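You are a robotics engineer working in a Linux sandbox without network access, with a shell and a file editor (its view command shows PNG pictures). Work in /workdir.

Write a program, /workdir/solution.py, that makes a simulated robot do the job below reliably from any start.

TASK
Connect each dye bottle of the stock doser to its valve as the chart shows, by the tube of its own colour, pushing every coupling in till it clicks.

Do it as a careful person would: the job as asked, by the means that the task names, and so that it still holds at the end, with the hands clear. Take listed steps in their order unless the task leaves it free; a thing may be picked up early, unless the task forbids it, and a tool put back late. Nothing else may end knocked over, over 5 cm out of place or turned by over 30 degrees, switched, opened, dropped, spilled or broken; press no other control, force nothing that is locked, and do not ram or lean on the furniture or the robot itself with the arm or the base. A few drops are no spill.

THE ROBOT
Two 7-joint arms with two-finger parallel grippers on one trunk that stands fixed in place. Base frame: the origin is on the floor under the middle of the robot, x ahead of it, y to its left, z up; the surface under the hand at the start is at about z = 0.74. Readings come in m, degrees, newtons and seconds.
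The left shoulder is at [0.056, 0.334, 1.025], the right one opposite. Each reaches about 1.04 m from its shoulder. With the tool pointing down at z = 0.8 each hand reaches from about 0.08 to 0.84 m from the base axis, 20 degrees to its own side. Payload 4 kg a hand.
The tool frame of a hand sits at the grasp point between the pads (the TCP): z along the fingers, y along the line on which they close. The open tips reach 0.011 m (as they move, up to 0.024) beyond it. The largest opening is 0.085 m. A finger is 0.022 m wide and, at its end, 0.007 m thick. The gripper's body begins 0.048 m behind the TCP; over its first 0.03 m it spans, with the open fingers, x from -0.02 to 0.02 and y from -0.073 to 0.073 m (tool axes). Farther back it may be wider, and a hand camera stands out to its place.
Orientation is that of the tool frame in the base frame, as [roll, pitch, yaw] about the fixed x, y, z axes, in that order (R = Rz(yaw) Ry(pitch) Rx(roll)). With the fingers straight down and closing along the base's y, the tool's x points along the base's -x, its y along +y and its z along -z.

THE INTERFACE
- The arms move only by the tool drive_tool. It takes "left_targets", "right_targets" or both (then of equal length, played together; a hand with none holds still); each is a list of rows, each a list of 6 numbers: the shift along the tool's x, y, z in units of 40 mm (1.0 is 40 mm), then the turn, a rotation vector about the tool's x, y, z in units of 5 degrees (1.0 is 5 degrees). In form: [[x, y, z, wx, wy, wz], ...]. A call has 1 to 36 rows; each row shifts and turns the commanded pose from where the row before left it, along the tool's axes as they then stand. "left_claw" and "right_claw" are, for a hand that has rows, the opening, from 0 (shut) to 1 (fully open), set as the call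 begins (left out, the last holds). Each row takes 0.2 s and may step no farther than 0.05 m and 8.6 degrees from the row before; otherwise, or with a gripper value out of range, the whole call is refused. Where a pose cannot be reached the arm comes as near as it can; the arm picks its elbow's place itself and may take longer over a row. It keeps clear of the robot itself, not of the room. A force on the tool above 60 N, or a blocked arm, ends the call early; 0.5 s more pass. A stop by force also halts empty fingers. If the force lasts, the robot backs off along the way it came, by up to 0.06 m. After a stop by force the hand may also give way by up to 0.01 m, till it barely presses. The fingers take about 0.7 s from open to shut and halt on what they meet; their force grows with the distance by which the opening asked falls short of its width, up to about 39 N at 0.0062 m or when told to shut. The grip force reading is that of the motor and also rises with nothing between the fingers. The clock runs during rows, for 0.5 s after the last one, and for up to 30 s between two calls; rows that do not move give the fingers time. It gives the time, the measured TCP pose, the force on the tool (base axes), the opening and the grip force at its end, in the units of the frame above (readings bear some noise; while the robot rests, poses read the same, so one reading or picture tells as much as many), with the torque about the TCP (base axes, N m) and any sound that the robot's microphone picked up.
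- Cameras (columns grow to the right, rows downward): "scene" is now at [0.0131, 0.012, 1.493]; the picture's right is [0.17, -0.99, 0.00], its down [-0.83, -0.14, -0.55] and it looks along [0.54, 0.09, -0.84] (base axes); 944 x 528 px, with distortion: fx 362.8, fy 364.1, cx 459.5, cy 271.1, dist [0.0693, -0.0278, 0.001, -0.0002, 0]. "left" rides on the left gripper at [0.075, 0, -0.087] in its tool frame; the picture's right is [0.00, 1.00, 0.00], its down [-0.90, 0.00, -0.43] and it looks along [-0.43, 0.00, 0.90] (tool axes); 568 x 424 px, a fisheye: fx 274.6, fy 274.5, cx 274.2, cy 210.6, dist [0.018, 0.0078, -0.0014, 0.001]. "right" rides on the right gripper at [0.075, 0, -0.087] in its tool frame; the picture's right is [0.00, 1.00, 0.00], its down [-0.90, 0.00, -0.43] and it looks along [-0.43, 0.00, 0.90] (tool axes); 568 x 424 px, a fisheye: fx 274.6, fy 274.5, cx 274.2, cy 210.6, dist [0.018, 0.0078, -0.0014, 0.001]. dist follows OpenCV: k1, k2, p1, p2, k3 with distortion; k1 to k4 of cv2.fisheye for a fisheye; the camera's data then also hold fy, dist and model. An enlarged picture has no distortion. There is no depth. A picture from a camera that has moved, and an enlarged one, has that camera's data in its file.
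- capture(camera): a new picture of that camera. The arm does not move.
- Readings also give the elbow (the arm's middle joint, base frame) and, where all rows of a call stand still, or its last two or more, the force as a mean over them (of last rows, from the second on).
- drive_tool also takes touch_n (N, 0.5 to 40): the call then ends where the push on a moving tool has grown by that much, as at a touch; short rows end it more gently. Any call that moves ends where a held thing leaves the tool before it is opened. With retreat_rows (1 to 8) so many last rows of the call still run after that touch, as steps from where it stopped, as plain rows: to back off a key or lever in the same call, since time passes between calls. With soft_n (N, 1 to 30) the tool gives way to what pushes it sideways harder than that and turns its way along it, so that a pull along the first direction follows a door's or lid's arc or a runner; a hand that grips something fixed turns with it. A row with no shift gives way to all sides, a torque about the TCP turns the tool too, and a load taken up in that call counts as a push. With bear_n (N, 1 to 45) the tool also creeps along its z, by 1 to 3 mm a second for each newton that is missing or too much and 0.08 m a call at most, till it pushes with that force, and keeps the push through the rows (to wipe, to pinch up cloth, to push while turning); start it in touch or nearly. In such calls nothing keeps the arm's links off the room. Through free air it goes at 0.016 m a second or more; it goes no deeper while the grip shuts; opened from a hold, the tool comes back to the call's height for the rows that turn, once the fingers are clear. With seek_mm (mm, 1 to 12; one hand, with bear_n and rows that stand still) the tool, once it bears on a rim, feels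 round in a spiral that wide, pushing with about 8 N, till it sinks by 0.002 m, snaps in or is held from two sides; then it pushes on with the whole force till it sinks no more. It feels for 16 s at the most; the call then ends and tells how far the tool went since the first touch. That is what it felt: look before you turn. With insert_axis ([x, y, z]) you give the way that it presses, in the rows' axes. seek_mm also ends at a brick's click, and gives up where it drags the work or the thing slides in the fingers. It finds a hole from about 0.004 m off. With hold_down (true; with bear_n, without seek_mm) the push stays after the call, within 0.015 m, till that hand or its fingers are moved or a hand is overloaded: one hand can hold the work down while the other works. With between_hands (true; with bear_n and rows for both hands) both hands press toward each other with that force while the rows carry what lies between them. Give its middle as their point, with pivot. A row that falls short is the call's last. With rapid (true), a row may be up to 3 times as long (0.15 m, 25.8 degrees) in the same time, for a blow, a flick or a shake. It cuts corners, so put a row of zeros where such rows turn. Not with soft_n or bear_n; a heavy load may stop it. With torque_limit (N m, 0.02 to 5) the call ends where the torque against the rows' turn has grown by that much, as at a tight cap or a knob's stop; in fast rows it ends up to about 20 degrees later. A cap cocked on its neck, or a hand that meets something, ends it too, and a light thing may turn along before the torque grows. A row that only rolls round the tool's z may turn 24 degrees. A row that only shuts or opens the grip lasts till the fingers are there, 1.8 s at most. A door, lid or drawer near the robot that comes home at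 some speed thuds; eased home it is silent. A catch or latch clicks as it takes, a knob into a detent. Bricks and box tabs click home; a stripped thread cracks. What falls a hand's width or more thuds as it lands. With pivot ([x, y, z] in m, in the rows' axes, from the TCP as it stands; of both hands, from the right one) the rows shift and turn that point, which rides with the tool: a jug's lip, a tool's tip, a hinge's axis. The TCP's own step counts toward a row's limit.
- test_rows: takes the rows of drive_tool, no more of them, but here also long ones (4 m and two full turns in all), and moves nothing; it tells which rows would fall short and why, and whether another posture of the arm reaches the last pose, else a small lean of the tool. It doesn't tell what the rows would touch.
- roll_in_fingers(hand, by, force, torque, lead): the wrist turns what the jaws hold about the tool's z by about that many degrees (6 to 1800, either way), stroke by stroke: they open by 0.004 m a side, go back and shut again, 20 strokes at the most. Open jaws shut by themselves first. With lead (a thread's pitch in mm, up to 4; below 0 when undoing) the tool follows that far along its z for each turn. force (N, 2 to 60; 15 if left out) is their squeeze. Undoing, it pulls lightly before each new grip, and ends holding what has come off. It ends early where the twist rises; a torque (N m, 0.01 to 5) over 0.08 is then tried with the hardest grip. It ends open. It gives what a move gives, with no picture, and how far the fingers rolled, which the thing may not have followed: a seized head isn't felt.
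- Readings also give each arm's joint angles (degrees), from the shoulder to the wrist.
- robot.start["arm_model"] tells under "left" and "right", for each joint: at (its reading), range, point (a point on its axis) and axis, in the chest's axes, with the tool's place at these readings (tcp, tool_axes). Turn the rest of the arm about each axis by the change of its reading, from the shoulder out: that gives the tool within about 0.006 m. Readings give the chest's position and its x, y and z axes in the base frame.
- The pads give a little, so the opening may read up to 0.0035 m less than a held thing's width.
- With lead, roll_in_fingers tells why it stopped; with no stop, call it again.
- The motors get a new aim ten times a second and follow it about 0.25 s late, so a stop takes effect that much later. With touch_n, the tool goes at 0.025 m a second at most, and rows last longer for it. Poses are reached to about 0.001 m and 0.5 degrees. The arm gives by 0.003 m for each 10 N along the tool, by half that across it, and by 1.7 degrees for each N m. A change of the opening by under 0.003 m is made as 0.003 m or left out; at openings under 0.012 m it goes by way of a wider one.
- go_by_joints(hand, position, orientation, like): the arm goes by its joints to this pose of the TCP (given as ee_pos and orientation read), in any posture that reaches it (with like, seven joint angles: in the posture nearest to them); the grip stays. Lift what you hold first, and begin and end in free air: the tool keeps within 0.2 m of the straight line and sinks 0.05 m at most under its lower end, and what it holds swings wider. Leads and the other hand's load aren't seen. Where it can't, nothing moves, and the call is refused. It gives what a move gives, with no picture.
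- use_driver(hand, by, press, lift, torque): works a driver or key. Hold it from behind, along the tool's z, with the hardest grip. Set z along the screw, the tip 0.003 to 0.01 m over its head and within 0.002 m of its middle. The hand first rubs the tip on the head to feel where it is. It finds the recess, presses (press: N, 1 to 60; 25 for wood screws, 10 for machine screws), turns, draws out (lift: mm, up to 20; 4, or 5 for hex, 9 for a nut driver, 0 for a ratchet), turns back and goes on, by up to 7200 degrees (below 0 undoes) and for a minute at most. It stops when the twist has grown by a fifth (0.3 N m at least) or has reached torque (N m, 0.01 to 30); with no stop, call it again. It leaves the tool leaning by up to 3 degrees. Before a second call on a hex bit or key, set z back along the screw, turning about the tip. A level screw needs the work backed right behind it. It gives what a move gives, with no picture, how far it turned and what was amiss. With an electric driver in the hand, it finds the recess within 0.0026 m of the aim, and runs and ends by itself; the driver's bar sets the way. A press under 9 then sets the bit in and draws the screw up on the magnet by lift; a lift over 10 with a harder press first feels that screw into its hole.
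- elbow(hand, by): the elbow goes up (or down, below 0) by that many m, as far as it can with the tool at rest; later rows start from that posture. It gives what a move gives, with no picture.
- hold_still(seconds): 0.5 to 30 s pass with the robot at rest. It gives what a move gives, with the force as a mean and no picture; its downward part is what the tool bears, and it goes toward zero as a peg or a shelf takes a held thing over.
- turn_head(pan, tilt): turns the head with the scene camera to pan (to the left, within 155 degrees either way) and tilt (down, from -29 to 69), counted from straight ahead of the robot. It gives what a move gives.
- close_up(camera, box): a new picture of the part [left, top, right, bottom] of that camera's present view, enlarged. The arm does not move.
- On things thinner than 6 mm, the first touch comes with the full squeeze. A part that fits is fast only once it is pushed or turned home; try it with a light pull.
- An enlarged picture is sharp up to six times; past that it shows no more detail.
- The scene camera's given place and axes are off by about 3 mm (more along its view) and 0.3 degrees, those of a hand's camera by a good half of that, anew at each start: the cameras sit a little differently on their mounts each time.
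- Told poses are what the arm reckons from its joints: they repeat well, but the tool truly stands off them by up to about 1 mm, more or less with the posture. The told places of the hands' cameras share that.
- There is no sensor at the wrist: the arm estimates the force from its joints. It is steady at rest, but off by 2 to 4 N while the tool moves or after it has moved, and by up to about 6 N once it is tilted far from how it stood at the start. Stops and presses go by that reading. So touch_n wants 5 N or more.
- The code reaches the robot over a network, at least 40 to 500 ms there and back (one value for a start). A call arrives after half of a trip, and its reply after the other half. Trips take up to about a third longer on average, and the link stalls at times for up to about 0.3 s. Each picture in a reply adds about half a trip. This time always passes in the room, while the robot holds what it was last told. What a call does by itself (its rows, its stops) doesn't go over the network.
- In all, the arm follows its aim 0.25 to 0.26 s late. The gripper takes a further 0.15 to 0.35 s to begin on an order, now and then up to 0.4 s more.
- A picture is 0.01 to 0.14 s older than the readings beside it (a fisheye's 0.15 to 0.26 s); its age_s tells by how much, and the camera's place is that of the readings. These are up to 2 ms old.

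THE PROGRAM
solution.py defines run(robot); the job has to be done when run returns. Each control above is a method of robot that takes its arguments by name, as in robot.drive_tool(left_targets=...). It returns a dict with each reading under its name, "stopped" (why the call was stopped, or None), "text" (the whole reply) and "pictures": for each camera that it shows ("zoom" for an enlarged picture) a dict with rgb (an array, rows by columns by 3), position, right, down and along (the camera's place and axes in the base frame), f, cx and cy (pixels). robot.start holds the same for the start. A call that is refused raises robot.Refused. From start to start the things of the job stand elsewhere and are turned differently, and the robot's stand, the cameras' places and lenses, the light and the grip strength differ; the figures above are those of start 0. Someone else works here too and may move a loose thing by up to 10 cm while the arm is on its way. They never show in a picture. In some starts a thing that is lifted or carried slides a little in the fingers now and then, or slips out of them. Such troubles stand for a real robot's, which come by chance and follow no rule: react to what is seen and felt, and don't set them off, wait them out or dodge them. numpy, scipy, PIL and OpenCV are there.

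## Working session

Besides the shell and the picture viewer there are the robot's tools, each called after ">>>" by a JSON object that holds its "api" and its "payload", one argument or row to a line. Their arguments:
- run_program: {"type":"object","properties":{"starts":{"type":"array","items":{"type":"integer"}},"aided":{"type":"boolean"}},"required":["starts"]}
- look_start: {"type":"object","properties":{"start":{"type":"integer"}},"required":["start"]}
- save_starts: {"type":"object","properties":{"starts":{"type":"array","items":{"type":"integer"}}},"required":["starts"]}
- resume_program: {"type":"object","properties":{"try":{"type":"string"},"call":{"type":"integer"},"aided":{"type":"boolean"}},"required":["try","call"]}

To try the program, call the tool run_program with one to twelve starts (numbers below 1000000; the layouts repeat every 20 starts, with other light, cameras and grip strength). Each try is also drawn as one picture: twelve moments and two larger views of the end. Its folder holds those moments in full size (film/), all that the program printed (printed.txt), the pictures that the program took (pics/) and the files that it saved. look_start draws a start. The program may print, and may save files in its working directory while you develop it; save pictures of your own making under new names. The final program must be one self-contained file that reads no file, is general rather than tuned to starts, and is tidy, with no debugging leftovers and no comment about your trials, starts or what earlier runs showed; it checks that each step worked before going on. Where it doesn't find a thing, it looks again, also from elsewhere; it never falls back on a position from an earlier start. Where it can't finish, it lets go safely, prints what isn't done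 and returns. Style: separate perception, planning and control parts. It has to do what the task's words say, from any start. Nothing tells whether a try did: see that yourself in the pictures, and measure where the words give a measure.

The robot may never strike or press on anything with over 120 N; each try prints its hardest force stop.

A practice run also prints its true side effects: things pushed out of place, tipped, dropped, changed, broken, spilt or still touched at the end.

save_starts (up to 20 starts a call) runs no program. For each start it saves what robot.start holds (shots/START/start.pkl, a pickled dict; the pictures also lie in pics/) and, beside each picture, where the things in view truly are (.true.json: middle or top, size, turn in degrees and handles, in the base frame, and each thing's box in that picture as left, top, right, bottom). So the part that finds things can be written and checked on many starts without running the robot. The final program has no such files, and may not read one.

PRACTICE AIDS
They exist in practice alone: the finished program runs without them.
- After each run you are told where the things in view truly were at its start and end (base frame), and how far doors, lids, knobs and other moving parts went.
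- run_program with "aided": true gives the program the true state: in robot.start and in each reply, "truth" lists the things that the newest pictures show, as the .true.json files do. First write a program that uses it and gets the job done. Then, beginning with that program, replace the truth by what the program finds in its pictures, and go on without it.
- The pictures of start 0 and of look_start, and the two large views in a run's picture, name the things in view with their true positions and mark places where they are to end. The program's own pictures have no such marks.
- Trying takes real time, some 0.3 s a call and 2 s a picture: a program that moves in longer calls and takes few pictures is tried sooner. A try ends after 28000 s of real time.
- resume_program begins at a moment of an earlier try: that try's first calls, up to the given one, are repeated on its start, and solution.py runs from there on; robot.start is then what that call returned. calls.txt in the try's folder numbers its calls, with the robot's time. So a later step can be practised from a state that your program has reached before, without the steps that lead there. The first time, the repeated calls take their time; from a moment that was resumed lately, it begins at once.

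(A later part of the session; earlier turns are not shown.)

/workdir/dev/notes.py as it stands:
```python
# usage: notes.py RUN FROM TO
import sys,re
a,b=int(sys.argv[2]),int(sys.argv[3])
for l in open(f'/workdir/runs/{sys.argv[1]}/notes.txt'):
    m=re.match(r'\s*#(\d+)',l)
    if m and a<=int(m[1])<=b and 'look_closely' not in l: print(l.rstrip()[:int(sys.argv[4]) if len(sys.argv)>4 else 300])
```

```bash
cd /workdir && cat src/f_ctl.py src/d_see.py && cat dev/build.sh && ls dev
```

```text
# ----------------------------------------------------------------------------------------------
# Control
# ----------------------------------------------------------------------------------------------

class Arms:
    """Moves the hands along poses, and keeps the latest readings."""

    def __init__(self, robot):
        self.robot, self.reading = robot, robot.start
        self.headings = dict.fromkeys(SIDES, 0.0)
        self.reach = {hand: Reach(robot.start, hand) for hand in SIDES}
        self.free_force, self.clicked = np.zeros(3), False

    def note(self, reading):
        self.reading = reading
        self.clicked |= any(sound in reading["text"] for sound in ("snap", "click"))
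        return reading

    def axes(self, hand):
        return Rotation.from_euler("xyz", self.reading[f"{hand}_orientation"],
                                   degrees=True).as_matrix()

    def pose(self, hand):
        axes, last = self.axes(hand), self.headings[hand]
        heading = last + wrap(heading_of(axes[:, 1]) - 90 - last)
        lean, roll = np.degrees(np.arcsin([axes[:, 2] @ unit(heading), axes[2, 1]]))
        return Pose(np.array(self.reading[f"{hand}_ee_pos"], float), heading, lean, roll)

    def width(self, hand):
        return self.reading[f"{hand}_width"]

    def holds(self, hand):
        return self.reading[f"{hand}_grip_force"] > 8 and self.width(hand) > 0.002

    def tare(self, hand):
        """Count the hand's load, and listen for a click, from here on."""
        self.free_force, self.clicked = np.array(self.reading[f"{hand}_contact_force"]), False

    def load(self, hand):
        return self.reading[f"{hand}_contact_force"] - self.free_force

    def _rows(self, hand, path, most_turn=8.0):
        position, axes, rows = self.pose(hand).position, self.axes(hand), []
        for pose in path:
            turn = Rotation.from_matrix(axes.T @ pose.axes).as_rotvec(degrees=True)
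            parts = int(np.linalg.norm(turn) / most_turn) + 1
            rows.append(np.r_[(pose.position - position) @ axes / 0.04, turn / parts / 5].tolist())
            rows += [[0.0, 0.0, 0.0, *rows[-1][3:]]] * (parts - 1)
            position, axes = pose.position, pose.axes
        return rows

    def drive(self, hand, rows, opening=None, **options):
        if opening is not None:
            options[f"{hand}_claw"] = float(opening / FULL_OPENING)
        return self.note(self.robot.drive_tool(**{f"{hand}_targets": rows}, **options))

    def rest(self):
        self.note(self.robot.hold_still(seconds=0.5))

    def reaches(self, hand, poses):
        if not self.reach[hand].allows(poses):
            return False
        rows = self._rows(hand, sweep([self.pose(hand), *poses], 0.25, 45.0), 180.0)
        return "every row is in reach" in self.robot.test_rows(**{f"{hand}_targets": rows})["text"]

    def go(self, hand, *poses, step=0.035, turn=6.5, opening=None, **options):
        """Move through the poses until something stops the hand; gives the last reply."""
        path = sweep([self.pose(hand), *poses], step, turn)
        for first in range(0, len(path), 24):
            part = path[first:first + 24]
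            reply = self.drive(hand, self._rows(hand, part)[:36], opening, **options)
            self.headings[hand] = (self.headings[hand] + part[-1].heading) / 2
            self.headings[hand] = self.pose(hand).heading
            if reply["stopped"] or np.linalg.norm(self.pose(hand).position
                                                  - part[-1].position) > 0.012:
                break
        return reply

    def move(self, hand, *poses, **options):
        """Move through the poses in free air, and check that the hand arrived."""
        for path in (poses, poses[-1:]):
            stopped = self.go(hand, *path, **options)["stopped"]
            if stopped:
                raise Trouble(f"the {hand} arm was stopped: {stopped}")
            now = self.pose(hand)
            if (np.linalg.norm(now.position - poses[-1].position) < 0.002
                    and abs(now.heading - poses[-1].heading) < 1.0):
                return
        if np.linalg.norm(now.position - poses[-1].position) > 0.008:
            raise Trouble(f"the {hand} hand did not reach its goal")

    def grip(self, hand, opening):
        self.drive(hand, [[0.0] * 6] * 2, opening)

    def nudge(self, hand, shift, lean=0.0, pivot=(0.0, 0.0, 0.0)):
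        """Shift the commanded pose by one short row, and lean it about a point of the tool."""
        return self.drive(hand, [np.r_[shift @ self.axes(hand) / 0.04, 0, -lean / 5, 0].tolist()],
                          pivot=[float(value) for value in pivot])

    def feel_for_hole(self, hand, way):
        self.drive(hand, [[0.0] * 6], bear_n=10, seek_mm=6,
                   insert_axis=(way @ self.axes(hand)).tolist())

    def bear_down(self, hand, force):
        """Press down on what the hand touches, and keep pressing while the other hand works."""
        self.drive(hand, [[0.0] * 6] * 6, bear_n=force, hold_down=True,
                   insert_axis=(-UP @ self.axes(hand)).tolist())

    def settle(self, hand):
        """Bring a hand that is high in free air to its waiting place, with the elbow out."""
        goal = parking(hand)
        orientation = Rotation.from_matrix(goal.axes).as_euler("xyz", degrees=True)
        self.note(self.robot.go_by_joints(hand=hand, position=goal.position.tolist(),
                                          orientation=orientation.tolist(), like=PARKED_JOINTS))
        self.headings[hand] = goal.heading

    def park(self, hand, **options):
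        """Lift a hand and take it to its waiting place; False if something stops it."""
        pose, goal = self.pose(hand), parking(hand)
        raised = pose.raised_to(max(pose.position[2], HOVER_Z))
        back = unit(heading_of(goal.position - raised.position))
        if self.go(hand, raised, raised.moved(0.04 * back + 0.06 * UP), goal, **options)["stopped"]:
            return False
        if (np.abs(np.subtract(self.reading[f"{hand}_joint angles"], PARKED_JOINTS)).max() > 60
                or level_distance(self.pose(hand).position, goal.position) > 0.02):
            self.settle(hand)
        return True


class Eyes:
    """Takes pictures, and corrects the cameras' told places."""

    def __init__(self, robot, arms):
        self.robot, self.arms = robot, arms
        self.offsets = {camera: np.zeros(3) for camera in ("scene", *SIDES)}
        self.overview = None

    def _picture(self, camera, data):
        axes = np.eye(3) if camera == "scene" else self.arms.axes(camera)
        return Picture(data, axes @ self.offsets[camera])

    def look(self, camera):
        self.arms.rest()
        return self._picture(camera, self.robot.capture(camera=camera)["pictures"][camera])

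    def zoom(self, camera, box):
        return self._picture(camera, self.robot.close_up(camera=camera, box=box)["pictures"]["zoom"])

    def turn_head(self, pan, tilt):
        self.arms.note(self.robot.turn_head(pan=pan, tilt=tilt))
        self.overview = self.look("scene")

    def zoom_scene(self, points):
        return self.zoom("scene", self.overview.box(points))

    def zoom_fingers(self, hand, box=(194, 200, 354, 360)):
        """A picture along the fingers, by which the hand's camera is also centred anew."""
        self.arms.rest()
        picture, pose = self.zoom(hand, list(box)), self.arms.pose(hand)
        aside = camera_aside(picture, pose)
        self.offsets[hand][1] += aside
        picture.position += aside * pose.axes[:, 1]
        return picture


def camera_aside(picture, pose):
    """How far beside its told place a hand camera stands, from the symmetry of the fingers."""
    step = 0.0002
    across, along = span(-0.045, 0.045, step), span(-0.004, FINGER_TIP, step)
    patch = picture.colours(pose.world(grid([PAD_HALF_WIDTH], across, along)))
    patch = np.log(patch.max(-1) + 10).reshape(len(across), -1)
    slope = np.clip(ndimage.gaussian_filter(patch, 1.5, order=(1, 0)), -0.05, 0.05)
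    middle, reach = len(across) // 2, int(0.038 / step)
    shifts = np.arange(-30, 31)
    windows = [slope[middle + shift - reach:middle + shift + reach + 1] for shift in shifts]
    return -step * shifts[np.argmin([(window * window[::-1]).sum() for window in windows])]


def read_hold(picture, pose, hold, colour):
    """How far a held coupling lies ahead of where it is thought to be, and how far its pin dips.

    Three edges cross its middle line: tube to ferrule, ferrule to body, and body to pin.
    The third value tells how clear the faintest of them is.
    """
    edges = np.array([(-0.022, TUBE_RADIUS), (-0.014, FERRULE_RADIUS), (0.0132, 0.0075)])
    level = Rotation.from_euler("y", -hold.lean, degrees=True).as_matrix() * (-1, 1, -1)

    def points(along, aside, up):
        return pose.world(hold.offset + np.stack([along, aside, up], -1) @ level)

    line = picture.project(points(*grid(span(-0.045, 0.045, 0.0001), span(-0.0012, 0.0012, 0.0004),
                                        [0.005]).T)).reshape(-1, 7, 2)
    rgb = np.log(sample(picture.rgb, line).mean(1) + 12)
    grey = rgb.min(-1) - (colour != "black") * rgb.max(-1)
    slope = ndimage.gaussian_filter1d(grey, 4, order=1) * 10
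    ahead, dip = grid(span(-0.012, 0.012, 0.0002), np.radians(span(-24, 24, 1))).T[..., None]
    along = ahead + edges[:, 0] * np.cos(dip) + edges[:, 1] * np.sin(dip)
    up = edges[:, 1] * np.cos(dip) - edges[:, 0] * np.sin(dip)
    steps = np.interp(picture.project(points(along, 0 * up, up))[..., 1], line[:, 3, 1], slope)
    steps *= (1, -1, 1)
    best = np.argmax(np.tanh(steps / 0.6).sum(1))
    return ahead[best, 0], np.degrees(dip[best, 0]), steps[best].min()


#!/bin/bash
cd /workdir
if [ "$1" = final ]; then cat src/*.py > solution.py; else cat src/*.py dev/debug_tail.py > solution.py; fi
python -m py_compile solution.py && (python -m pyflakes solution.py 2>/dev/null | grep -v '_P' ); wc -l solution.py
base.py
brief.py
build.sh
calls.py
debug_tail.py
ld.py
lib_all.py
looks.py
meas.py
montage.py
notes.py
resume.py
sheet.py
slips.py
t_all.py
t_black.py
t_cal.py
t_close.py
t_coup.py
t_cross.py
t_doser.py
t_grasp.py
t_hold.py
t_hold2.py
t_lay.py
t_plan.py
t_push.py
t_reach.py
t_rows.py
t_scene.py
tile.py
tri.py
```

```bash
cd /workdir && cat src/c_see.py
```

```text
@dataclass(frozen=True, eq=False)
class Piece:
    """A straight piece of a tube or coupling: its middle, and its heading and dip toward the pin."""
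    colour: str
    centre: np.ndarray
    heading: float
    dip: float = 0.0

    def at(self, along, aside=0.0):
        return (self.centre + np.multiply.outer(along, direction(self.heading, self.dip))
                + np.multiply.outer(aside, unit(self.heading + 90)))

    def part(self, along):
        return Piece(self.colour, self.at(along), self.heading, self.dip)

    def local(self, points):
        """How far points lie along its axis and beside it, as seen from above."""
        offset = np.asarray(points)[..., :2] - self.centre[:2]
        return offset @ unit(self.heading)[:2], offset @ unit(self.heading + 90)[:2]


@dataclass(frozen=True, eq=False)
class Coupling(Piece):
    """A coupling, placed by the middle of its body; `score` tells how well it fits the pictures."""
    score: float = 0.0

    @property
    def height(self):
        """How high its lowest point lies above the table."""
        edges = self.at(np.array([BODY_REAR, BODY_FRONT - 0.003, PIN_TIP]))[:, 2]
        return (edges - (BODY_RADIUS, BODY_RADIUS, PIN_RADIUS)).min() - TABLE_Z

    def covers(self, points, margin):
        """Which points lie, seen from above, on its body or within a margin of it."""
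        along, aside = self.local(points)
        return ((along > BODY_REAR - margin) & (along < BODY_FRONT + margin)
                & (np.abs(aside) < BODY_RADIUS + margin))

    def body_beads(self):
        """Its body's skin as the middles of beads that are as thick as a tube."""
        turns = np.radians(np.arange(0.0, 360.0, 30.0))[:, None]
        ring = np.cos(turns) * unit(self.heading + 90) + np.sin(turns) * direction(
            self.heading, self.dip - 90)
        axis = self.at(span(BODY_REAR + TUBE_RADIUS, BODY_FRONT - TUBE_RADIUS, 0.0025))
        return (axis[:, None] + (BODY_RADIUS - TUBE_RADIUS) * ring).reshape(-1, 3)

    def beads(self):
        return np.r_[self.body_beads(), self.at(span(FERRULE_END, PIN_TIP - TUBE_RADIUS, 0.001))]


class TableView:
    """A picture redrawn as seen from straight above, in the plane of the lying couplings' axes.

    `blockers` are sets of points whose hulls hide the table from the camera.
    """
    LEVEL = TABLE_Z + BODY_RADIUS
    BODY = grid(span(-0.011, 0.014, 0.005), span(-0.0075, 0.0075, 0.00375))
    FLANKS = grid(span(-0.009, 0.009, 0.006), [-0.011, -0.0097, 0.0097, 0.011])
    ENDS = np.r_[grid([0.0195, 0.021], [-0.006, 0.0, 0.006]),
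                 grid([-0.0165, -0.018], [-0.007, 0.007]), [(-0.0185, 0.0)] * 2]
    PIN = grid(span(0.023, 0.043, 0.004), [0.0])
    PIN_SIDES = grid(span(0.023, 0.041, 0.003), [-0.003, -0.001, 0.001, 0.003])
    TUBE = grid(span(-0.037, -0.025, 0.004), [-0.001, 0.001])

    def __init__(self, picture, middle, half, step, blockers):
        self.camera = picture.position
        self.step, self.origin = step, np.asarray(middle[:2]) - half
        xs, ys = (np.arange(0, 2 * extent, step) for extent in np.broadcast_to(half, 2))
        self.points = (grid(xs, ys, [self.LEVEL]) + (*self.origin, 0)).reshape(len(xs), len(ys), 3)
        pixels = picture.project(self.points)
        self.rgb = sample(picture.rgb, pixels)
        white = local_white(self.rgb, int(0.044 / step))
        self.ratio = self.rgb / white
        self.valid = picture.contains(pixels) & ~self._hidden(blockers)
        lit = white.max(-1) > 0.3 * np.median(white.max(-1)[self.valid])
        self.dyes = {colour: share * (self.valid & lit)
                     for colour, share in dye_maps(self.ratio).items()}
        self.tint = np.clip(sum(self.dyes.values()), 0, 1)
        grey = self.blurred(self.ratio.mean(-1), 0.0005)
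        self.slopes = np.dstack([cv2.Sobel(grey, cv2.CV_32F, *way) / (8000 * step)
                                 for way in ((0, 1), (1, 0))])

    def _hidden(self, blockers):
        hidden = np.zeros(self.rgb.shape[:2], np.uint8)
        for points in blockers:
            lowered = np.minimum(points, (np.inf, np.inf, self.camera[2] - 0.02))
            outline = self.cells(self.flat(lowered))
            cv2.fillConvexPoly(hidden, cv2.convexHull(np.int32(outline)), 1)
        return cv2.dilate(hidden, np.ones((int(0.008 / self.step) | 1,) * 2, np.uint8)) > 0

    def blurred(self, image, radius):
        return cv2.GaussianBlur(image, (0, 0), radius / self.step)

    def flat(self, points):
        """Where the camera's rays through these points pass the view's plane."""
        rays = points - self.camera
        return self.camera + rays * (self.LEVEL - self.camera[2]) / rays[..., 2:]

    def cells(self, points):
        return ((np.asarray(points)[..., :2] - self.origin) / self.step)[..., ::-1]

    def warp(self, corner, step):
        """The affine map to the view's cells from those of a level grid with this corner."""
        first, second = self.cells(self.flat(np.array([corner, corner + (step, step, 0)])))
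        return np.c_[np.diag(second - first), first]

    def read(self, image, points):
        return sample(np.asarray(image, np.float32), self.cells(points))

    def fit(self, colour, poses):
        """How well poses (x, y, z, heading, dip) fit a coupling of this colour."""
        centre, left, reach = poses[:, :3], unit(poses[:, 3] + 90), 0.01
        middle = self.cells(self.flat(centre))
        frame = np.float32(np.stack([(self.cells(self.flat(centre + reach * way)) - middle) / reach
                                     for way in (direction(poses[:, 3], poses[:, 4]), left)]
                                    + [middle], 1))

        def values(image, model):
            return sample(image, np.float32(np.c_[model, np.ones(len(model))]) @ frame)

        dye = self.dyes[colour]
        sideways = values(self.slopes, self.PIN_SIDES) @ np.float32(left[:, :2, None])
        streaks = np.abs(np.median(sideways.reshape(len(poses), -1, 4), 1)).mean(1)
        return (values(dye, self.BODY).mean(1) - 0.45 * values(dye, self.FLANKS).mean(1)
                - 0.45 * values(dye, self.ENDS).mean(1) + 0.3 * values(dye, self.TUBE).mean(1)
                - 0.2 * values(self.tint, self.PIN).mean(1) + 0.25 * np.minimum(streaks / 0.08, 1))

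    def couplings(self, colour, count, least=0.8):
        """Up to `count` couplings of a colour, taken to lie flat on the table, best first."""
        stride = max(1, round(0.002 / self.step))
        filled = self.blurred(self.dyes[colour], 0.004)[::stride, ::stride].ravel()
        order = np.argsort(-filled)[:min(1500, (filled > 0.6).sum())]
        if not len(order) or not count:
            return []
        places = self.points[::stride, ::stride].reshape(-1, 3)[order]
        turns = grid(np.arange(-180.0, 180.0, 10.0), [0.0])
        poses = np.c_[np.repeat(places, len(turns), 0), np.tile(turns, (len(places), 1))]
        values, found = self.fit(colour, poses), []
        while len(found) < count and values.max() > least - 0.2:
            first = np.argmax(values)
            pose, value = climb(partial(self.fit, colour), poses[first], (0.001, 0.001, 0, 3, 0), 3)
            coupling = Coupling(colour, pose[:3], wrap(pose[3]), 0.0, value)
            values[first] = values[coupling.covers(poses, 0.006)] = 0
            if value > least:
                found.append(coupling)
        return found

    def trace(self, coupling):
        """Points 5 mm apart along the tube that leaves a coupling, as far as it can be followed."""
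        dye = self.blurred(self.dyes[coupling.colour], 0.0012)
        others = np.float32(self.tint - self.dyes[coupling.colour] > 0.5)
        bends, strides = grid(span(-36, 36, 3), span(-24, 24, 12)).T, span(0.004, 0.02, 0.004)
        point = self.flat(coupling.at(FERRULE_END - 0.005))
        heading, path, unseen = coupling.heading + 180, [point], 0
        while len(path) * 0.005 < TUBE_LENGTH - 0.01 and unseen < 6:
            ways = heading + bends[0][:, None] + bends[1][:, None] * (strides - 0.004) / 0.016
            probes = point + np.cumsum(0.004 * unit(ways), 1)
            fit = (self.read(dye, probes) + 0.3 * self.read(others, probes)).mean(1)
            heading += bends[0][np.argmax(fit - 0.003 * np.abs(bends[0])
                                          - 0.002 * np.abs(bends[1]))]
            point = point + 0.005 * unit(heading)
            unseen = 0 if self.read(dye, point) > 0.3 else unseen + 1
            path.append(point)
        return np.array(path[:max(len(path) - unseen, 1)])

    def tubes(self, couplings):
        """The mask of the tubes, without these couplings' bodies and the shadows beside things."""
        tinted = sum(self.dyes[colour] for colour in COLOURS if colour != "black") > 0.5
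        smooth = self.blurred(self.ratio, 0.0007)
        dark = (self.dyes["black"] > 0.9) & (smooth[..., 2] > 1.01 * smooth[..., 0])
        dark &= ~ndimage.binary_dilation(tinted, iterations=round(0.002 / self.step))
        mask = ndimage.binary_opening(tinted | dark, np.ones((round(0.002 / self.step),) * 2))
        for coupling in couplings:
            mask &= ~coupling.covers(self.points, 0.004)
        return mask


class CloseView:
    """A patch of the table, seen from several sides, so that heights can be told."""
    HALF, STEP = 0.07, 0.001
    HEIGHTS = TABLE_Z + span(-0.0035, 0.0645, 0.002)

    def __init__(self, views, middle):
        self.views, self.middle = views, middle
        self.couplings = [found for colour in COLOURS for found in self._couplings(colour)]
        self.tubes = self._tubes()

    def _fit(self, colour, poses):
        return np.mean([view.fit(colour, poses) for view in self.views], 0)

    def _raised(self, guess, camera):
        """A coupling moved along a camera's ray to where all the views agree best."""
        fit = partial(self._fit, guess.colour)
        ray = (camera - guess.centre) / (camera[2] - guess.centre[2])
        trials = grid(span(-0.02, 0.05, 0.002), guess.heading + span(-9, 9, 3), span(-30, 30, 10))
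        poses = np.c_[guess.centre + trials[:, :1] * ray, trials[:, 1:]]
        pose, value = climb(fit, poses[np.argmax(fit(poses))], (0.0006, 0.0006, 0.0012, 1.5, 4), 3)
        return Coupling(guess.colour, pose[:3], wrap(pose[3]), pose[4], value)

    def _settled(self, coupling):
        """A coupling that nearly lies on the table, set down on it."""
        level = replace(coupling, dip=coupling.dip if abs(coupling.dip) > 4 else 0.0)
        if not -0.007 < level.height < 0.003:
            return coupling
        start = (*(level.centre - level.height * UP), level.heading, level.dip)
        pose, _ = climb(partial(self._fit, level.colour), start, (0.0005, 0.0005, 0, 1, 0), 2)
        return replace(level, centre=pose[:3], heading=wrap(pose[3]))

    def _couplings(self, colour):
        found = []
        for view in self.views:
            for guess in view.couplings(colour, 2, 0.65):
                if any(other.covers(guess.centre + other.centre - view.flat(other.centre), -0.003)
                       and abs(wrap(other.heading - guess.heading)) < 15 for other in found):
                    continue
                found.append(self._raised(guess, view.camera))
        best = []
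        for find in sorted(found, key=lambda item: -item.score):
            if find.score > 0.75 and not any(other.covers(find.centre, 0.005) for other in best):
                best.append(find)
        return [self._settled(coupling) for coupling in best[:2]]

    def _ridges(self, view):
        """For each colour: a view's tube middles, where it may miss tubes, and miss low ones."""
        blind = np.zeros((len(COLOURS), *view.valid.shape), np.uint8)
        for coupling in self.couplings:
            outline = cv2.convexHull(np.int32(view.cells(view.flat(coupling.body_beads()))))
            for colour in (coupling.colour, "black"):
                cv2.polylines(blind[COLOURS.index(colour)], [outline], True, 1,
                              round(0.007 / view.step))
            cv2.fillConvexPoly(blind[COLOURS.index(coupling.colour)], outline, 1)
        blind = np.dstack(blind | ~view.valid)
        ridges = view.blurred(np.dstack([view.dyes[colour] for colour in COLOURS]) * (1 - blind),
                              0.002)
        crossed = ramp(ridges.sum(-1, keepdims=True) - ridges, 0.1, 0.4)
        return [ridges] + [np.maximum(ridges, 0.4 * np.maximum(crossed, unseen))
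                           for unseen in (blind, blind.max(-1, keepdims=True))]

    def _tubes(self):
        """For each colour, points on its tubes' middle lines that the views agree on."""
        count = round(2 * self.HALF / self.STEP)
        corners = np.c_[np.tile(self.middle[:2] - self.HALF, (len(self.HEIGHTS), 1)), self.HEIGHTS]
        warps = {view: [view.warp(corner, self.STEP) for corner in corners] for view in self.views}

        def spread(view, image):
            return np.array([cv2.warpAffine(image, warp, (count, count),
                                            flags=cv2.INTER_LINEAR | cv2.WARP_INVERSE_MAP)
                             for warp in warps[view]])

        def best_on_ray(view):
            return spread(view, np.max([cv2.warpAffine(layer, warp, view.valid.shape[::-1])
                                        for layer, warp in zip(agreed, warps[view])], 0))

        shown, possible, if_low = np.swapaxes([[spread(view, image) for image in self._ridges(view)]
                                               for view in self.views], 0, 1)
        low = self.HEIGHTS < TABLE_Z + 2 * BODY_RADIUS
        possible[:, low] = if_low[:, low]
        agreed = possible.mean(0) * ((shown > 0.42).sum(0) >= 2) * (possible.min(0) > 0.3)
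        peaks = ((agreed > 0) & (agreed > 0.97 * ndimage.maximum_filter(agreed, (11, 3, 3, 1)))
                 & (np.sum([agreed > 0.95 * best_on_ray(view) for view in self.views], 0) >= 2))
        layer, row, column, colour = np.nonzero(peaks)
        points = corners[layer] + self.STEP * np.c_[row, column, 0 * row]
        points[points[:, 2] < TABLE_Z + 0.0035, 2] = TABLE_Z + TUBE_RADIUS
        return {name: points[(colour == index) & (layer > 0)] for index, name in enumerate(COLOURS)}

    def coupling_like(self, seen):
        """The coupling that was seen from afar, or None."""
        same = [found for found in self.couplings if found.colour == seen.colour
                and level_distance(found.centre, seen.centre) < 0.03
                and abs(wrap(found.heading - seen.heading)) < 35]
        return min(same, key=lambda found: level_distance(found.centre, seen.centre), default=None)

    def pieces_like(self, seen, reach):
        """Straight pieces of tube within reach of a piece that run the same way."""
        cloud, pieces = self.tubes[seen.colour], []
        for point in cloud[level_distance(cloud, seen.centre) < reach]:
            around = cloud[np.linalg.norm(cloud - point, axis=1) < 0.012]
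            centre = around.mean(0)
            if len(around) < 12 or any(np.linalg.norm(centre - piece.centre) < 0.007
                                       for piece in pieces):
                continue
            _, spread, (way, *_) = np.linalg.svd(around - centre, full_matrices=False)
            way *= np.sign(way @ unit(seen.heading))
            if spread[1] < 0.35 * spread[0] and way @ unit(seen.heading) > 0.75:
                pieces.append(Piece(seen.colour, centre, heading_of(way),
                                    -np.degrees(np.arcsin(way[2]))))
        return pieces

    def beads(self, piece, own):
        """All that lies round a piece, but for its own line of tube and its `own` coupling."""
        parts = [*self.tubes.items(),
                 *((other.colour, other.beads()) for other in self.couplings if other is not own)]
        way, beads = direction(piece.heading, piece.dip), []
        for colour, points in parts:
            offset = points - piece.centre
            along = offset @ way
            apart = np.linalg.norm((offset - np.outer(along, way)) * (1, 1, 0.6), axis=1)
            beads.append(points[(colour != piece.colour) | (apart > 0.004 + 0.1 * np.abs(along))])
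        beads = np.concatenate(beads)
        return beads[level_distance(beads, piece.centre) < 0.045]


@dataclass(frozen=True)
class Scene:
    """What lies on the table: loose couplings, plugged ones by slot, and the tubes from each."""
    view: TableView
    loose: list
    plugged: dict
    traces: dict

    def ends(self, colour):
        return [end for end in self.traces if end.colour == colour]

    def partner(self, piece):
        return next((end for end in self.ends(piece.colour) if end is not piece), None)


def doser_blockers(doser, plugged):
    return [doser.corners(box) for box in (*DOSER_BOXES, *map(plug_box, plugged))]


def table_view(picture, doser, plugged, hands):
    """The table before the doser, as far as the doser and the hands don't hide it."""
    return TableView(picture, doser.world((-0.04, 0.2, 0)), np.array([0.32, 0.47]), 0.001,
                     hands + doser_blockers(doser, plugged))


def read_scene(views, doser, dyes):
    """The scene with these dyes in the sockets; each colour comes from the view that shows most."""
    plugged = {slot: Coupling(dye, doser.socket(slot, BODY_FRONT), doser.heading)
               for slot, dye in dyes.items()}
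    traces = {}
    for colour in COLOURS:
        finds = {view: view.couplings(colour, 2 - list(dyes.values()).count(colour))
                 for view in views}
        best = max(finds, key=lambda view: len(finds[view]))
        traces.update({end: best.trace(end) for end in finds[best]})
    loose = list(traces)
    traces.update({end: views[0].trace(end) for end in plugged.values()})
    return Scene(views[0], loose, plugged, traces)
```

```bash
cd /workdir && python dev/brief.py '020_*'
```

```text
== 020_start21 t=1167 | 1#17 blaV r-94 body1.1 p17 | 2#59 blaB r-89 p19 | 3#102 yelB l-16 SEEK p26 | 4#144 yelV r-67 p19 | 5#185 bluB l106 pin1.5 !left arm was stopped: stopped in !left arm was stopped: stopped in !left arm was stopped: stopped in | 6#210 bluB l128 pin1.5 laid | 7#234 bluB l128 !left arm was stopped: stopped in !left arm was stopped: stopped in laid | 8#258 bluB l103 p17 | 9#299 bluV r-204 !right arm was stopped: stopped i !right arm was stopped: stopped i laid | 10#326 bluV r-52 body2.3 !right arm was stopped: stopped i !right arm was stopped: stopped i laid | 11#351 drawblu r36 !there is no room for at blue tub | 12#366 bluV r-38 !right arm was stopped: stopped i !right arm was stopped: stopped i laid | 13#391 redB l84 pin1.5 laid | 14#414 redB l84 SEEK p23 | 15#455 redV l90 pin1.5 laid | 16#478 redV l91 p22 | 17#526 bluV r-5 p18
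    All four tubes are connected.
== 020_start22 t=763 | 1#17 blaB r-72 p20 | 2#59 blaV r-68 p20 | 3#102 yelV r-60 pin1.5 laid | 4#125 yelV r-60 p19 | 5#167 yelB r-71 p19 | 6#211 bluB l89 p26 | 7#257 bluV r-269 p15 | 8#301 redB l89 pin1.7 laid | 9#324 redB l86 p20 | 10#368 redV r-246 p16
    All four tubes are connected.
== 020_start23 t=834 | 1#17 blaB r-86 body1.2 p18 | 2#59 blaV r-86 p16 | 3#100 yelV r-97 tube2.8 laid | 4#123 yelV r-93 p25 | 5#167 yelB l286~ p20 | 6#209 bluB l113 tube2.1 laid | 7#232 bluB l106 p17 | 8#277 bluV r-264 p15 | 9#321 redB l96 pin2.0 laid | 10#344 redB l93 p22 | 11#388 redV r-252~ p19
    All four tubes are connected.
== 020_start24 t=744 | 1#17 blaB r-78 p19 | 2#57 blaV r-72 p20 | 3#98 yelV r-87 body1.2 SEEK p25 | 4#136 yelB r-90 p18 | 5#179 bluB l106 SEEK p28NOCLICK | #221 HOLD p23 | 7#250 bluV r-274 p17 | 8#293 redB l92 pin2.0 laid | 9#316 redB l89 p18 | 10#360 redV r98~ p15
    All four tubes are connected.
== 020_start26 t=933 | 1#16 blaV r-87 p19 | 2#55 blaB r-83 p28NOCLICK | #93 HOLD p19 | 4#122 yelV r-66 p31NOCLICK | #168 HOLD p10 | 6#185 yelB r-94 p18 | 7#225 bluB l86 SEEK p27NOCLICK | #263 HOLD p18 | 9#286 bluV r70 SEEK p21 | 10#332 redB l86 p21 | 11#375 redV r-247 p20
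    All four tubes are connected.
== 020_start28 t=734 | 1#16 blaB r-99 p18 | 2#61 blaV r-90 p20 | 3#105 yelV r-62 pin2.4 laid | 4#128 yelV r-59 p20 | 5#169 yelB r-70 p14 | 6#212 bluB l84 body1.1 p19 | 7#256 bluV r68 p18 | 8#298 redB l105 pin1.6 laid | 9#322 redB l98 p18 | 10#364 redV r-214 p25
    All four tubes are connected.
== 020_start29 t=1121 | 1#16 blaV r-82 p19 | 2#57 blaB r-69 p26 | 3#99 yelV r-106 p20 | 4#142 yelB r-114 p18 | 5#184 bluB l86 p18 | 6#229 bluV r-267 p15 | 7#273 redB l105 body1.2 p21 | 8#318 redV r-244 p27NOCLICK | 9#358 redV r-23 tube2.1 laid | 10#381 redV r-43 !red slid in fingers !red slid in laid | 11#407 redV r-36 p27NOCLICK | 12#442 drawred r-74 tube2.1 laid | 13#465 redV r-86 p28NOCLICK | #510 HOLD DOSER5 p36NOCLICK | #546 HOLD DOSER11 p35NOCLICK | #577 HOLD DOSER17 p35NOCLICK
    Not done: the red tube at its valve.
== 020_start30 t=925 | 1#16 blaV r-43 p21 | 2#60 blaB r-48 p18 | 3#103 yelV r-78 p17 | 4#146 yelB r-89~ p15 | 5#190 bluB l91 p17 | 6#232 bluV r88 !there is no room for at blue tub | 7#248 bluV r88 pin3.9 !did not shut cleanly on blue tub !did not shut cleanly on blue tub | 8#272 drawblu l-92 !there is no room for at blue tub | 9#288 bluV r88 pin4.2 laid | 10#312 bluV r78 p16 | 11#353 redB l105 p17 | 12#394 redV r-208 p18
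    All four tubes are connected.
== 020_start32 t=2002 | 1#17 blaV r-89 p18 | 2#60 blaB r-82 p19 | 3#104 yelV r-91 p18 | 4#147 yelB l-79~ p16 | 5#186 bluB l83 SEEK p21 | 6#227 bluV r-273~ p21 | 7#272 redB l87 SEEK p19 <s8: 7+0> | 8#320 findred l-15 tube2.1 laid <s9: 7+0> | 9#351 findred l-51 tube2.1 !left arm was stopped: stopped in !left arm was stopped: stopped in laid <s10: 7+0> | 10#388 findred l277 tube2.1 !left arm was stopped: stopped in !left arm was stopped: stopped in laid <s11: 7+0> | 11#427 findred l285 tube2.8 !left arm was stopped: stopped in !left arm was stopped: stopped in laid <s12: 7+0> | 12#463 findred l64 tube2.1 !left arm was stopped: stopped in !left arm was stopped: stopped in laid <s13: 6+1> | 13#497 redB l-5 SEEK p23 <s14: 7+0> | 14#545 findred l-32 tube2.1 laid <s15: 7+0> | 15#576 findred l-57 tube2.1 !left arm was stopped: stopped in !left arm was stopped: stopped in laid <s16: 7+0> | 16#613 findred l285 tube2.1 !left arm was stopped: stopped in !left arm was stopped: stopped in laid <s17: 7+0> | 17#652 findred l271 tube2.1 !left arm was stopped: stopped in !left arm was stopped: stopped in !left arm was stopped: stopped in <s18: 7+0> | 18#690 findred l270 tube2.1 !left arm was stopped: stopped in !left arm was stopped: stopped in !left arm was stopped: stopped in <s19: 7+0> | 19#728 findred l270 tube2.1 !left arm was stopped: stopped in !left arm was stopped: stopped in laid <s20: 7+0> | 20#767 findred l-23 tube2.1 laid <s21: 7+0> | 21#798 findred l46 tube2.1 !left arm was stopped: stopped in !left arm was stopped: stopped in laid <s22: 7+0> | 22#832 findred l-35 tube2.1 laid <s23: 7+0> | 23#863 findred l-64 tube2.1 !left arm was stopped: stopped in !left arm was stopped: stopped in laid <s24: 7+0> | 24#900 findred l287 tube2.1 !left arm was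 stopped: stopped in !left arm was stopped: stopped in laid <s25: 7+0> | 25#939 findred l270 tube2.1 !left arm was stopped: stopped in !left arm was stopped: stopped in laid <s26: 7+0> | 26#975 findred l-55 tube2.1 !left arm was stopped: stopped in !left arm was stopped: stopped in laid <s27: 7+0>
    Not done: the red tube at its valve.
== 020_start35 t=1555 | 1#16 blaV r-89 p16 | 2#56 blaB r-88 p20 | 3#97 yelV r-74 p19 | 4#138 yelB r-86 p21 | 5#179 bluB l57 !there is no room for at blue tub | 6#194 bluB l78 pin1.9 laid | 7#217 bluB l90 p19 | 8#259 bluV r61 !there is no room for at blue tub | 9#274 bluV r61 !there is no room for at blue tub | 10#289 drawblu r68 tube2.3 laid | 11#313 bluV r27~ !there is no room for at blue tub | 12#328 redB l78 pin1.7 laid | 13#351 redB l76 pin1.7 laid | 14#374 bluV r26~ tube6.5 !did not shut cleanly on blue tub !did not shut cleanly on blue tub | 15#394 drawblu r12 tube2.7 laid | 16#420 redB l77 !there is no room for at red tube | 17#435 redB l82 p16 <s18: 6+1> | 18#485 bluV r-12 tube6.9 !right arm was stopped: stopped i !right arm was stopped: stopped i !right arm was stopped: stopped i <s19: 6+1> | 19#518 findred r50 !there is no room for at red tube <s20: 6+1> | 20#541 drawblu r-19 tube6.5 !right arm was stopped: stopped i !right arm was stopped: stopped i !right arm was stopped: stopped i <s21: 6+0> | 21#574 findblu r11 !there is no room for at blue tub <s22: 6+1> | 22#597 bluV r-228 !blue is not where it was seen <s23: 6+0> | 23#622 findblu r11 !there is no room for at blue tub <s24: 6+0> | 24#645 findblu r11 !there is no room for at blue tub <s25: 6+0> | 25#668 findred l59 tube2.1 laid | 26#691 redV l93(via) tube2.5 laid
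    Not done: the red tube at its valve, the blue tube at its valve.
== 020_start36 t=726 | 1#17 blaV r-80 pin2.2 laid | 2#40 blaV r-81 pin1.5 laid | 3#63 blaV r-82 p15 | 4#104 blaB r-72 p17 | 5#144 yelV r-77 body1.0 p16 | 6#184 yelB r-86 p16 | 7#228 bluB l90 p18 | 8#271 bluV r77 p17 | 9#312 redB l93 p20 | 10#357 redV r-256 p18
    All four tubes are connected.
== 020_start37 t=758 | 1#16 blaV r-94 p18 | 2#59 blaB r-89 p17 | 3#102 yelV r-5 p27NOCLICK | 4#137 yelV r10 p20 | 5#179 yelB l68 p15 | 6#220 bluB l88 p17 | 7#262 bluV r76 p17 | 8#304 redB l88 body1.1 p18 | 9#350 redV r-264 p19
    All four tubes are connected.
```

```bash
cd /workdir && cat dev/sheet.py && python dev/sheet.py 3 640 020.32:survey:0,5,6,7,8,9
```

```text
# usage: sheet.py COLS WIDTH RUN:KIND:i,j,k ... ; KIND: survey | hover | hand ; 1-based indices (surveys as in brief.py)
import sys, glob, json, subprocess, cv2, numpy as np
cols,w=map(int,sys.argv[1:3]); ims=[]
for a in sys.argv[3:]:
    run,kind,idx=a.split(':'); fs=[]
    for f in sorted(glob.glob(f'/workdir/runs/{run.replace(".","_start")}/pics/*.png')):
        c=json.load(open(f[:-4]+'.json')); z=c['position'][2]
        k='survey' if z>1.3 and 'zoom' in f else 'full' if z>1.3 else 'hand' if 'zoom' in f else 'hover'
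        if '000_' not in f and kind==k: fs.append(f)
    off=1 if kind=='survey' and not 'r' in idx else 0; idx=idx.replace('r','')
    for i in eval('['+idx+']'):
        im=cv2.imread(fs[i-1+off] if i>0 else fs[i])
        if kind=='survey': im=im[:,:int(im.shape[1]*.86)]
        h=int(w*.68); s=min(w/im.shape[1],h/im.shape[0]); im=cv2.resize(im,None,fx=s,fy=s,interpolation=cv2.INTER_AREA); c=np.zeros((h,w,3),np.uint8); c[:im.shape[0],:im.shape[1]]=im[:h,:w]
        cv2.putText(c,f'{run}:{i}',(4,16),0,.55,(255,0,255),2); ims.append(c)
ims+=[ims[0]*0]*(-len(ims)%cols); cv2.imwrite('/workdir/view/t.png',np.vstack([np.hstack(ims[i:i+cols]) for i in range(0,len(ims),cols)]))
```

View /workdir/view/t.png

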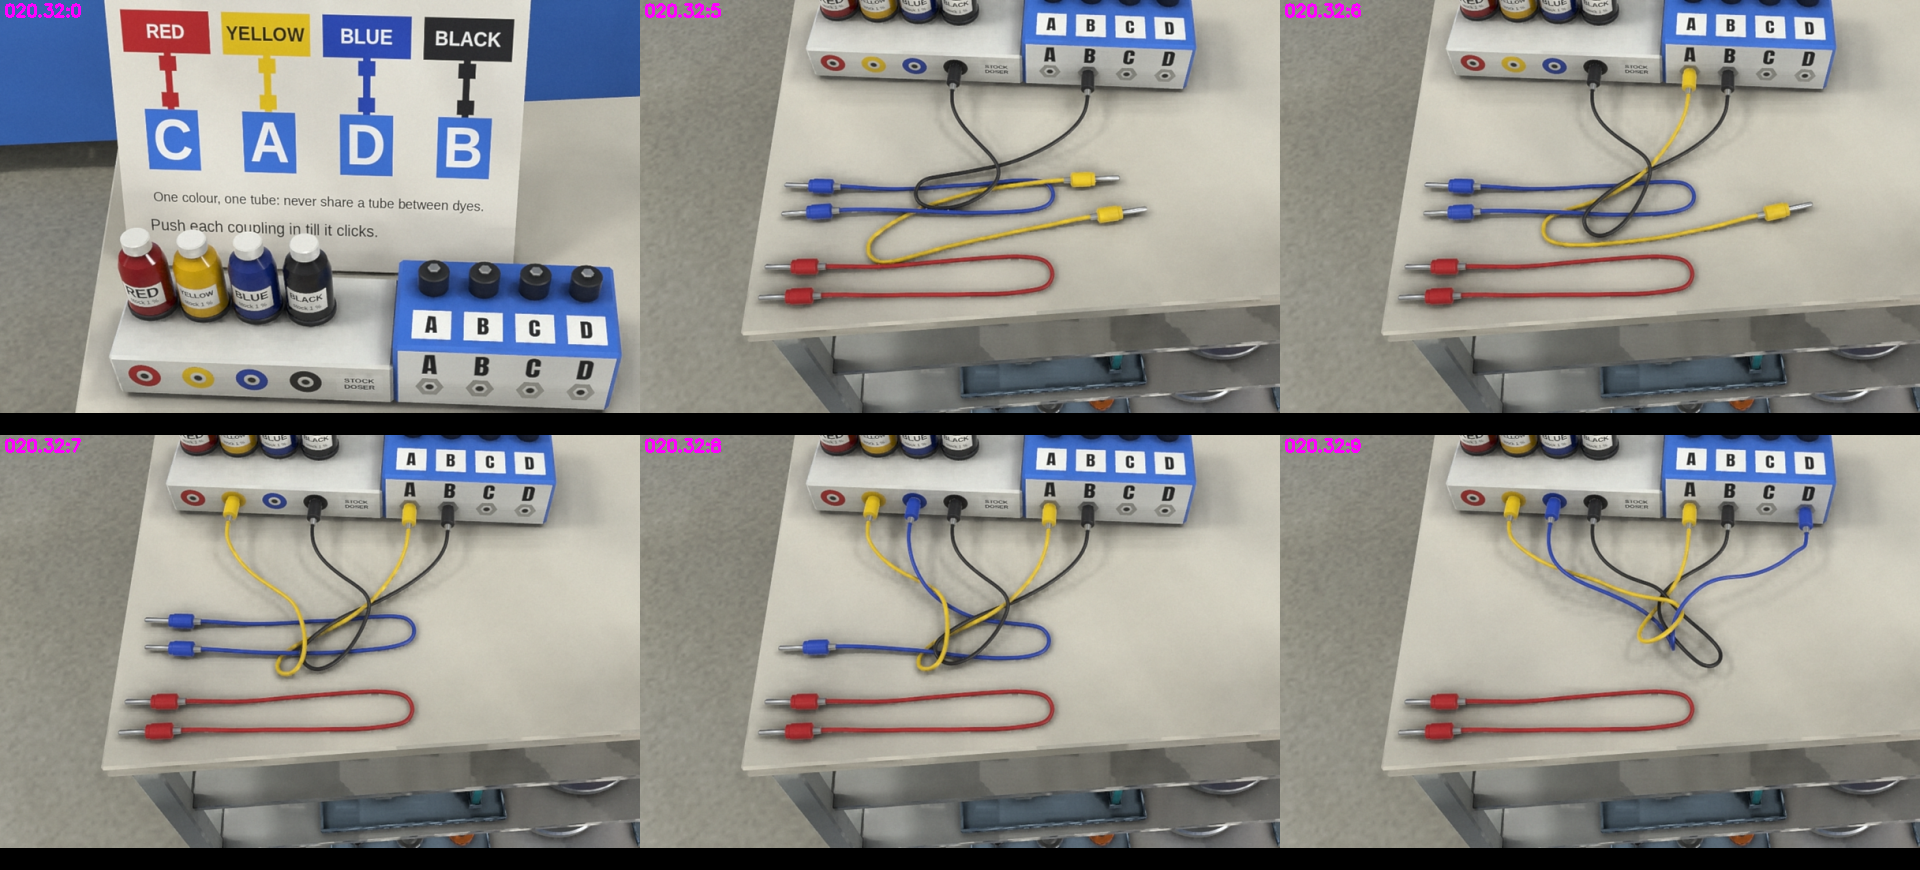

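```bash
cd /workdir && python dev/sheet.py 3 640 020.32:survey:10,11,12,13,14,15 && python dev/notes.py 020_start32 272 390 200
```

```text
#282-283 choose_grasp[left <plug red(0.384,0.218,0.7485,87,0,s1.47) 0.21> 305xG(r8.5,d5.5,l12,r0,o24,c0.56)] -> G(r8.5,d5.5,l12,r0,o24,c0.56)
#283-287 pick[left G(r8.5,d5.5,l12,r0,o24,c0.56) red(0.388,0.214,0.7485,87,0,s1.50) red(0.384,0.218,0.7485,87,0,s1.47)] -> H(-0.0,19.3,11.7) P(0.3893,0.2104,0.7674,87.0,11.7) w0.0168 g35.0 F[-1.7, 2.4
#287-288 carry[left P(0.5799,0.2157,0.7919,-7.6,11.7)] -> None P(0.5800,0.2160,0.7913,-7.4,11.6) w0.0168 g35.0 F[-0.2, 1.5, -0.6] t522.4
#288-290 check_hold[left H(-0.0,19.3,11.7) red] -> [pic H(-3.9,20.1,8.7)] geo err(-3.9,0.6,-0.4,tilt90,dip0) new err(0.1,0.6,0.2,tilt90,dip-3) read [0.004 -3 0.4077]
  #293 t=529.9 stopped in row 1 (left hand): it sank and bears again, or is held from two sides; the commanded pose is now the measured one ['the left tool went since the first touch: [0.0099, -0.001,
#291-293 enter[left D(0.6263,-0.0024,-7.64) 0.21 H(-3.9,20.1,8.7)] -> True P(0.6176,0.2109,0.7931,-8.0,8.4) w0.0168 g35.0 F[-3.0, 1.8, -2.0] t529.9
  #306 t=540.0 None ['heard: snap']
#293-307 push_home[left 0.21 H(-3.9,20.1,8.7) 27 0.02163] -> None n14 peak19 gap-31.7 click
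#287-308 plug_in[left red 0.21 H(-0.0,19.3,11.7)] -> None P(0.6365,0.2086,0.7919,-8.0,7.8) w0.0265 g0.0 F[-1.5, 0.5, -1.8] t542.6
#272-308 do[<plug red(0.384,0.218,0.7485,87,0,s1.47) 0.21> left [P(0.3241,0.2207,0.8650,87.0,0.0) P(0.3877,0.2875,0.8650,87.0,0.0) P(0.4439,0.2144,0.8650,87.0,0.0)] True] -> None
#308-310 withdraw[left] -> None P(0.3998,0.4797,1.0195,45.0,-0.1) w0.0851 g0.1 F[0.0, 0.4, -0.8] t562.9
#310-319 survey[] -> None plugged [-0.2095, -0.1135, -0.0655, 0.054, 0.106, 0.158, 0.21]
#319-320 choose_hand[<find red(0.491,0.244,0.7485,-15,0,s0.00) None>] -> [left [P(0.5063,0.3017,0.8650,-15.1,0.0) P(0.5582,0.2255,0.8650,-15.1,0.0) P(0.4750,0.1859,0.8650,-15.1,0.0)] False]
#330-331 choose_grasp[left <find red(0.491,0.244,0.7485,-15,0,s0.00) None> 145xG(r2.5,d6.8,l8,r0,o15,c2.10)] -> G(r2.5,d6.8,l8,r0,o15,c2.10)
#331-335 pick[left G(r2.5,d6.8,l8,r0,o15,c2.10) red(0.492,0.244,0.7490,-20,-8,s0.00) red(0.491,0.244,0.7485,-15,0,s0.00)] -> H(0.4,17.7,-0.2) P(0.4902,0.2453,0.7665,-19.8,8.3) w0.0037 g35.0 F[-0.8, 1.
#336-337 carry[left P(0.5398,0.1822,0.7782,-19.8,-0.2)] -> None P(0.5393,0.1818,0.7783,-20.2,0.2) w0.0037 g35.2 F[-1.2, 2.0, -0.3] t608.0
#335-339 lay_down[left [0.732  0.1785 0.7485] [-19.83]] -> None P(0.5403,0.1822,0.7665,-19.7,-0.3) w0.0136 g0.1 F[-1.1, 0.6, -1.4] t610.9
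#320-339 do[<find red(0.491,0.244,0.7485,-15,0,s0.00) None> left [P(0.5063,0.3017,0.8650,-15.1,0.0) P(0.5582,0.2255,0.8650,-15.1,0.0) P(0.4750,0.1859,0.8650,-15.1,0.0)] False] -> None
#339-341 withdraw[left] -> None P(0.3990,0.4787,1.0195,45.1,0.2) w0.0851 g0.2 F[0.2, 0.8, -2.2] t631.1
#341-350 survey[] -> None plugged [-0.2095, -0.1135, -0.0655, 0.054, 0.106, 0.158, 0.21]
#350-351 choose_hand[<find red(0.488,0.243,0.7485,-51,0,s0.00) None>] -> [left [P(0.5343,0.2808,0.8650,-51.1,0.0) P(0.5315,0.1886,0.8650,-51.1,0.0) P(0.4409,0.2055,0.8650,-51.1,0.0)] False]
#361-362 choose_grasp[left <find red(0.488,0.243,0.7485,-51,0,s0.00) None> 130xG(r2.5,d6.8,l7,r0,o15,c2.10)] -> G(r2.5,d6.8,l7,r0,o15,c2.10)
#362-366 pick[left G(r2.5,d6.8,l7,r0,o15,c2.10) red(0.491,0.242,0.7486,-57,-7,s0.00) red(0.488,0.243,0.7485,-51,0,s0.00)] -> H(0.2,17.0,0.2) P(0.4913,0.2443,0.7655,-56.8,6.7) w0.0037 g34.6 F[-0.6, 1.2
  #368 t=677.0 stopped in row 9 (left hand): the force on the tool changed by as much as was asked; the commanded pose now lies on the row's line, as far along as the tool got ["stopped in row 9 (left
#367-368 carry[left P(0.4824,-0.1076,0.7775,-57.2,0.2)] TROUBLE the left arm was stopped: stopped in row 9 (left hand): the force on the tool changed by as much as was asked; the commanded pose now li
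#366-368 lay_down[left [0.6445 0.0485 0.7485] [-57.22]] TROUBLE the left arm was stopped: stopped in row 9 (left hand): the force on the tool changed by as much as was asked; the commanded pose now li
#351-368 do[<find red(0.488,0.243,0.7485,-51,0,s0.00) None> left [P(0.5343,0.2808,0.8650,-51.1,0.0) P(0.5315,0.1886,0.8650,-51.1,0.0) P(0.4409,0.2055,0.8650,-51.1,0.0)] False] TROUBLE the left arm was
#369-371 carry[left P(0.4892,0.1707,0.7775,-56.1,0.2)] -> None P(0.4887,0.1712,0.7782,-56.0,-0.0) w0.0037 g34.7 F[-1.4, 1.5, 0.7] t683.6
#368-373 lay_down[left [0.4908 0.1742 0.7906] [-56.14]] -> None P(0.4894,0.1702,0.7653,-56.0,0.3) w0.0136 g0.3 F[-0.9, 1.7, -0.9] t686.3
#368-373 let_go[left] -> None P(0.4894,0.1702,0.7653,-56.0,0.3) w0.0136 g0.3 F[-0.9, 1.7, -0.9] t686.3
#373-375 withdraw[left] -> None P(0.4006,0.4814,1.0208,45.0,0.1) w0.0851 g0.0 F[-1.9, 0.2, -1.2] t706.2
#375-384 survey[] -> None plugged [-0.2095, -0.1135, -0.0655, 0.054, 0.106, 0.158, 0.21]
#384-388 choose_hand[<find red(0.472,0.240,0.7485,-83,0,s0.00) None>] -> [left [P(0.5313,0.2472,0.8650,277.4,0.0) P(0.4808,0.1701,0.8650,277.4,0.0) P(0.4123,0.2319,0.8650,277.4,0.0)] False]
#388-406 do[<find red(0.472,0.240,0.7485,-83,0,s0.00) None> left [P(0.5313,0.2472,0.8650,277.4,0.0) P(0.4808,0.1701,0.8650,277.4,0.0) P(0.4123,0.2319,0.8650,277.4,0.0)] False] TROUBLE the left arm was
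```

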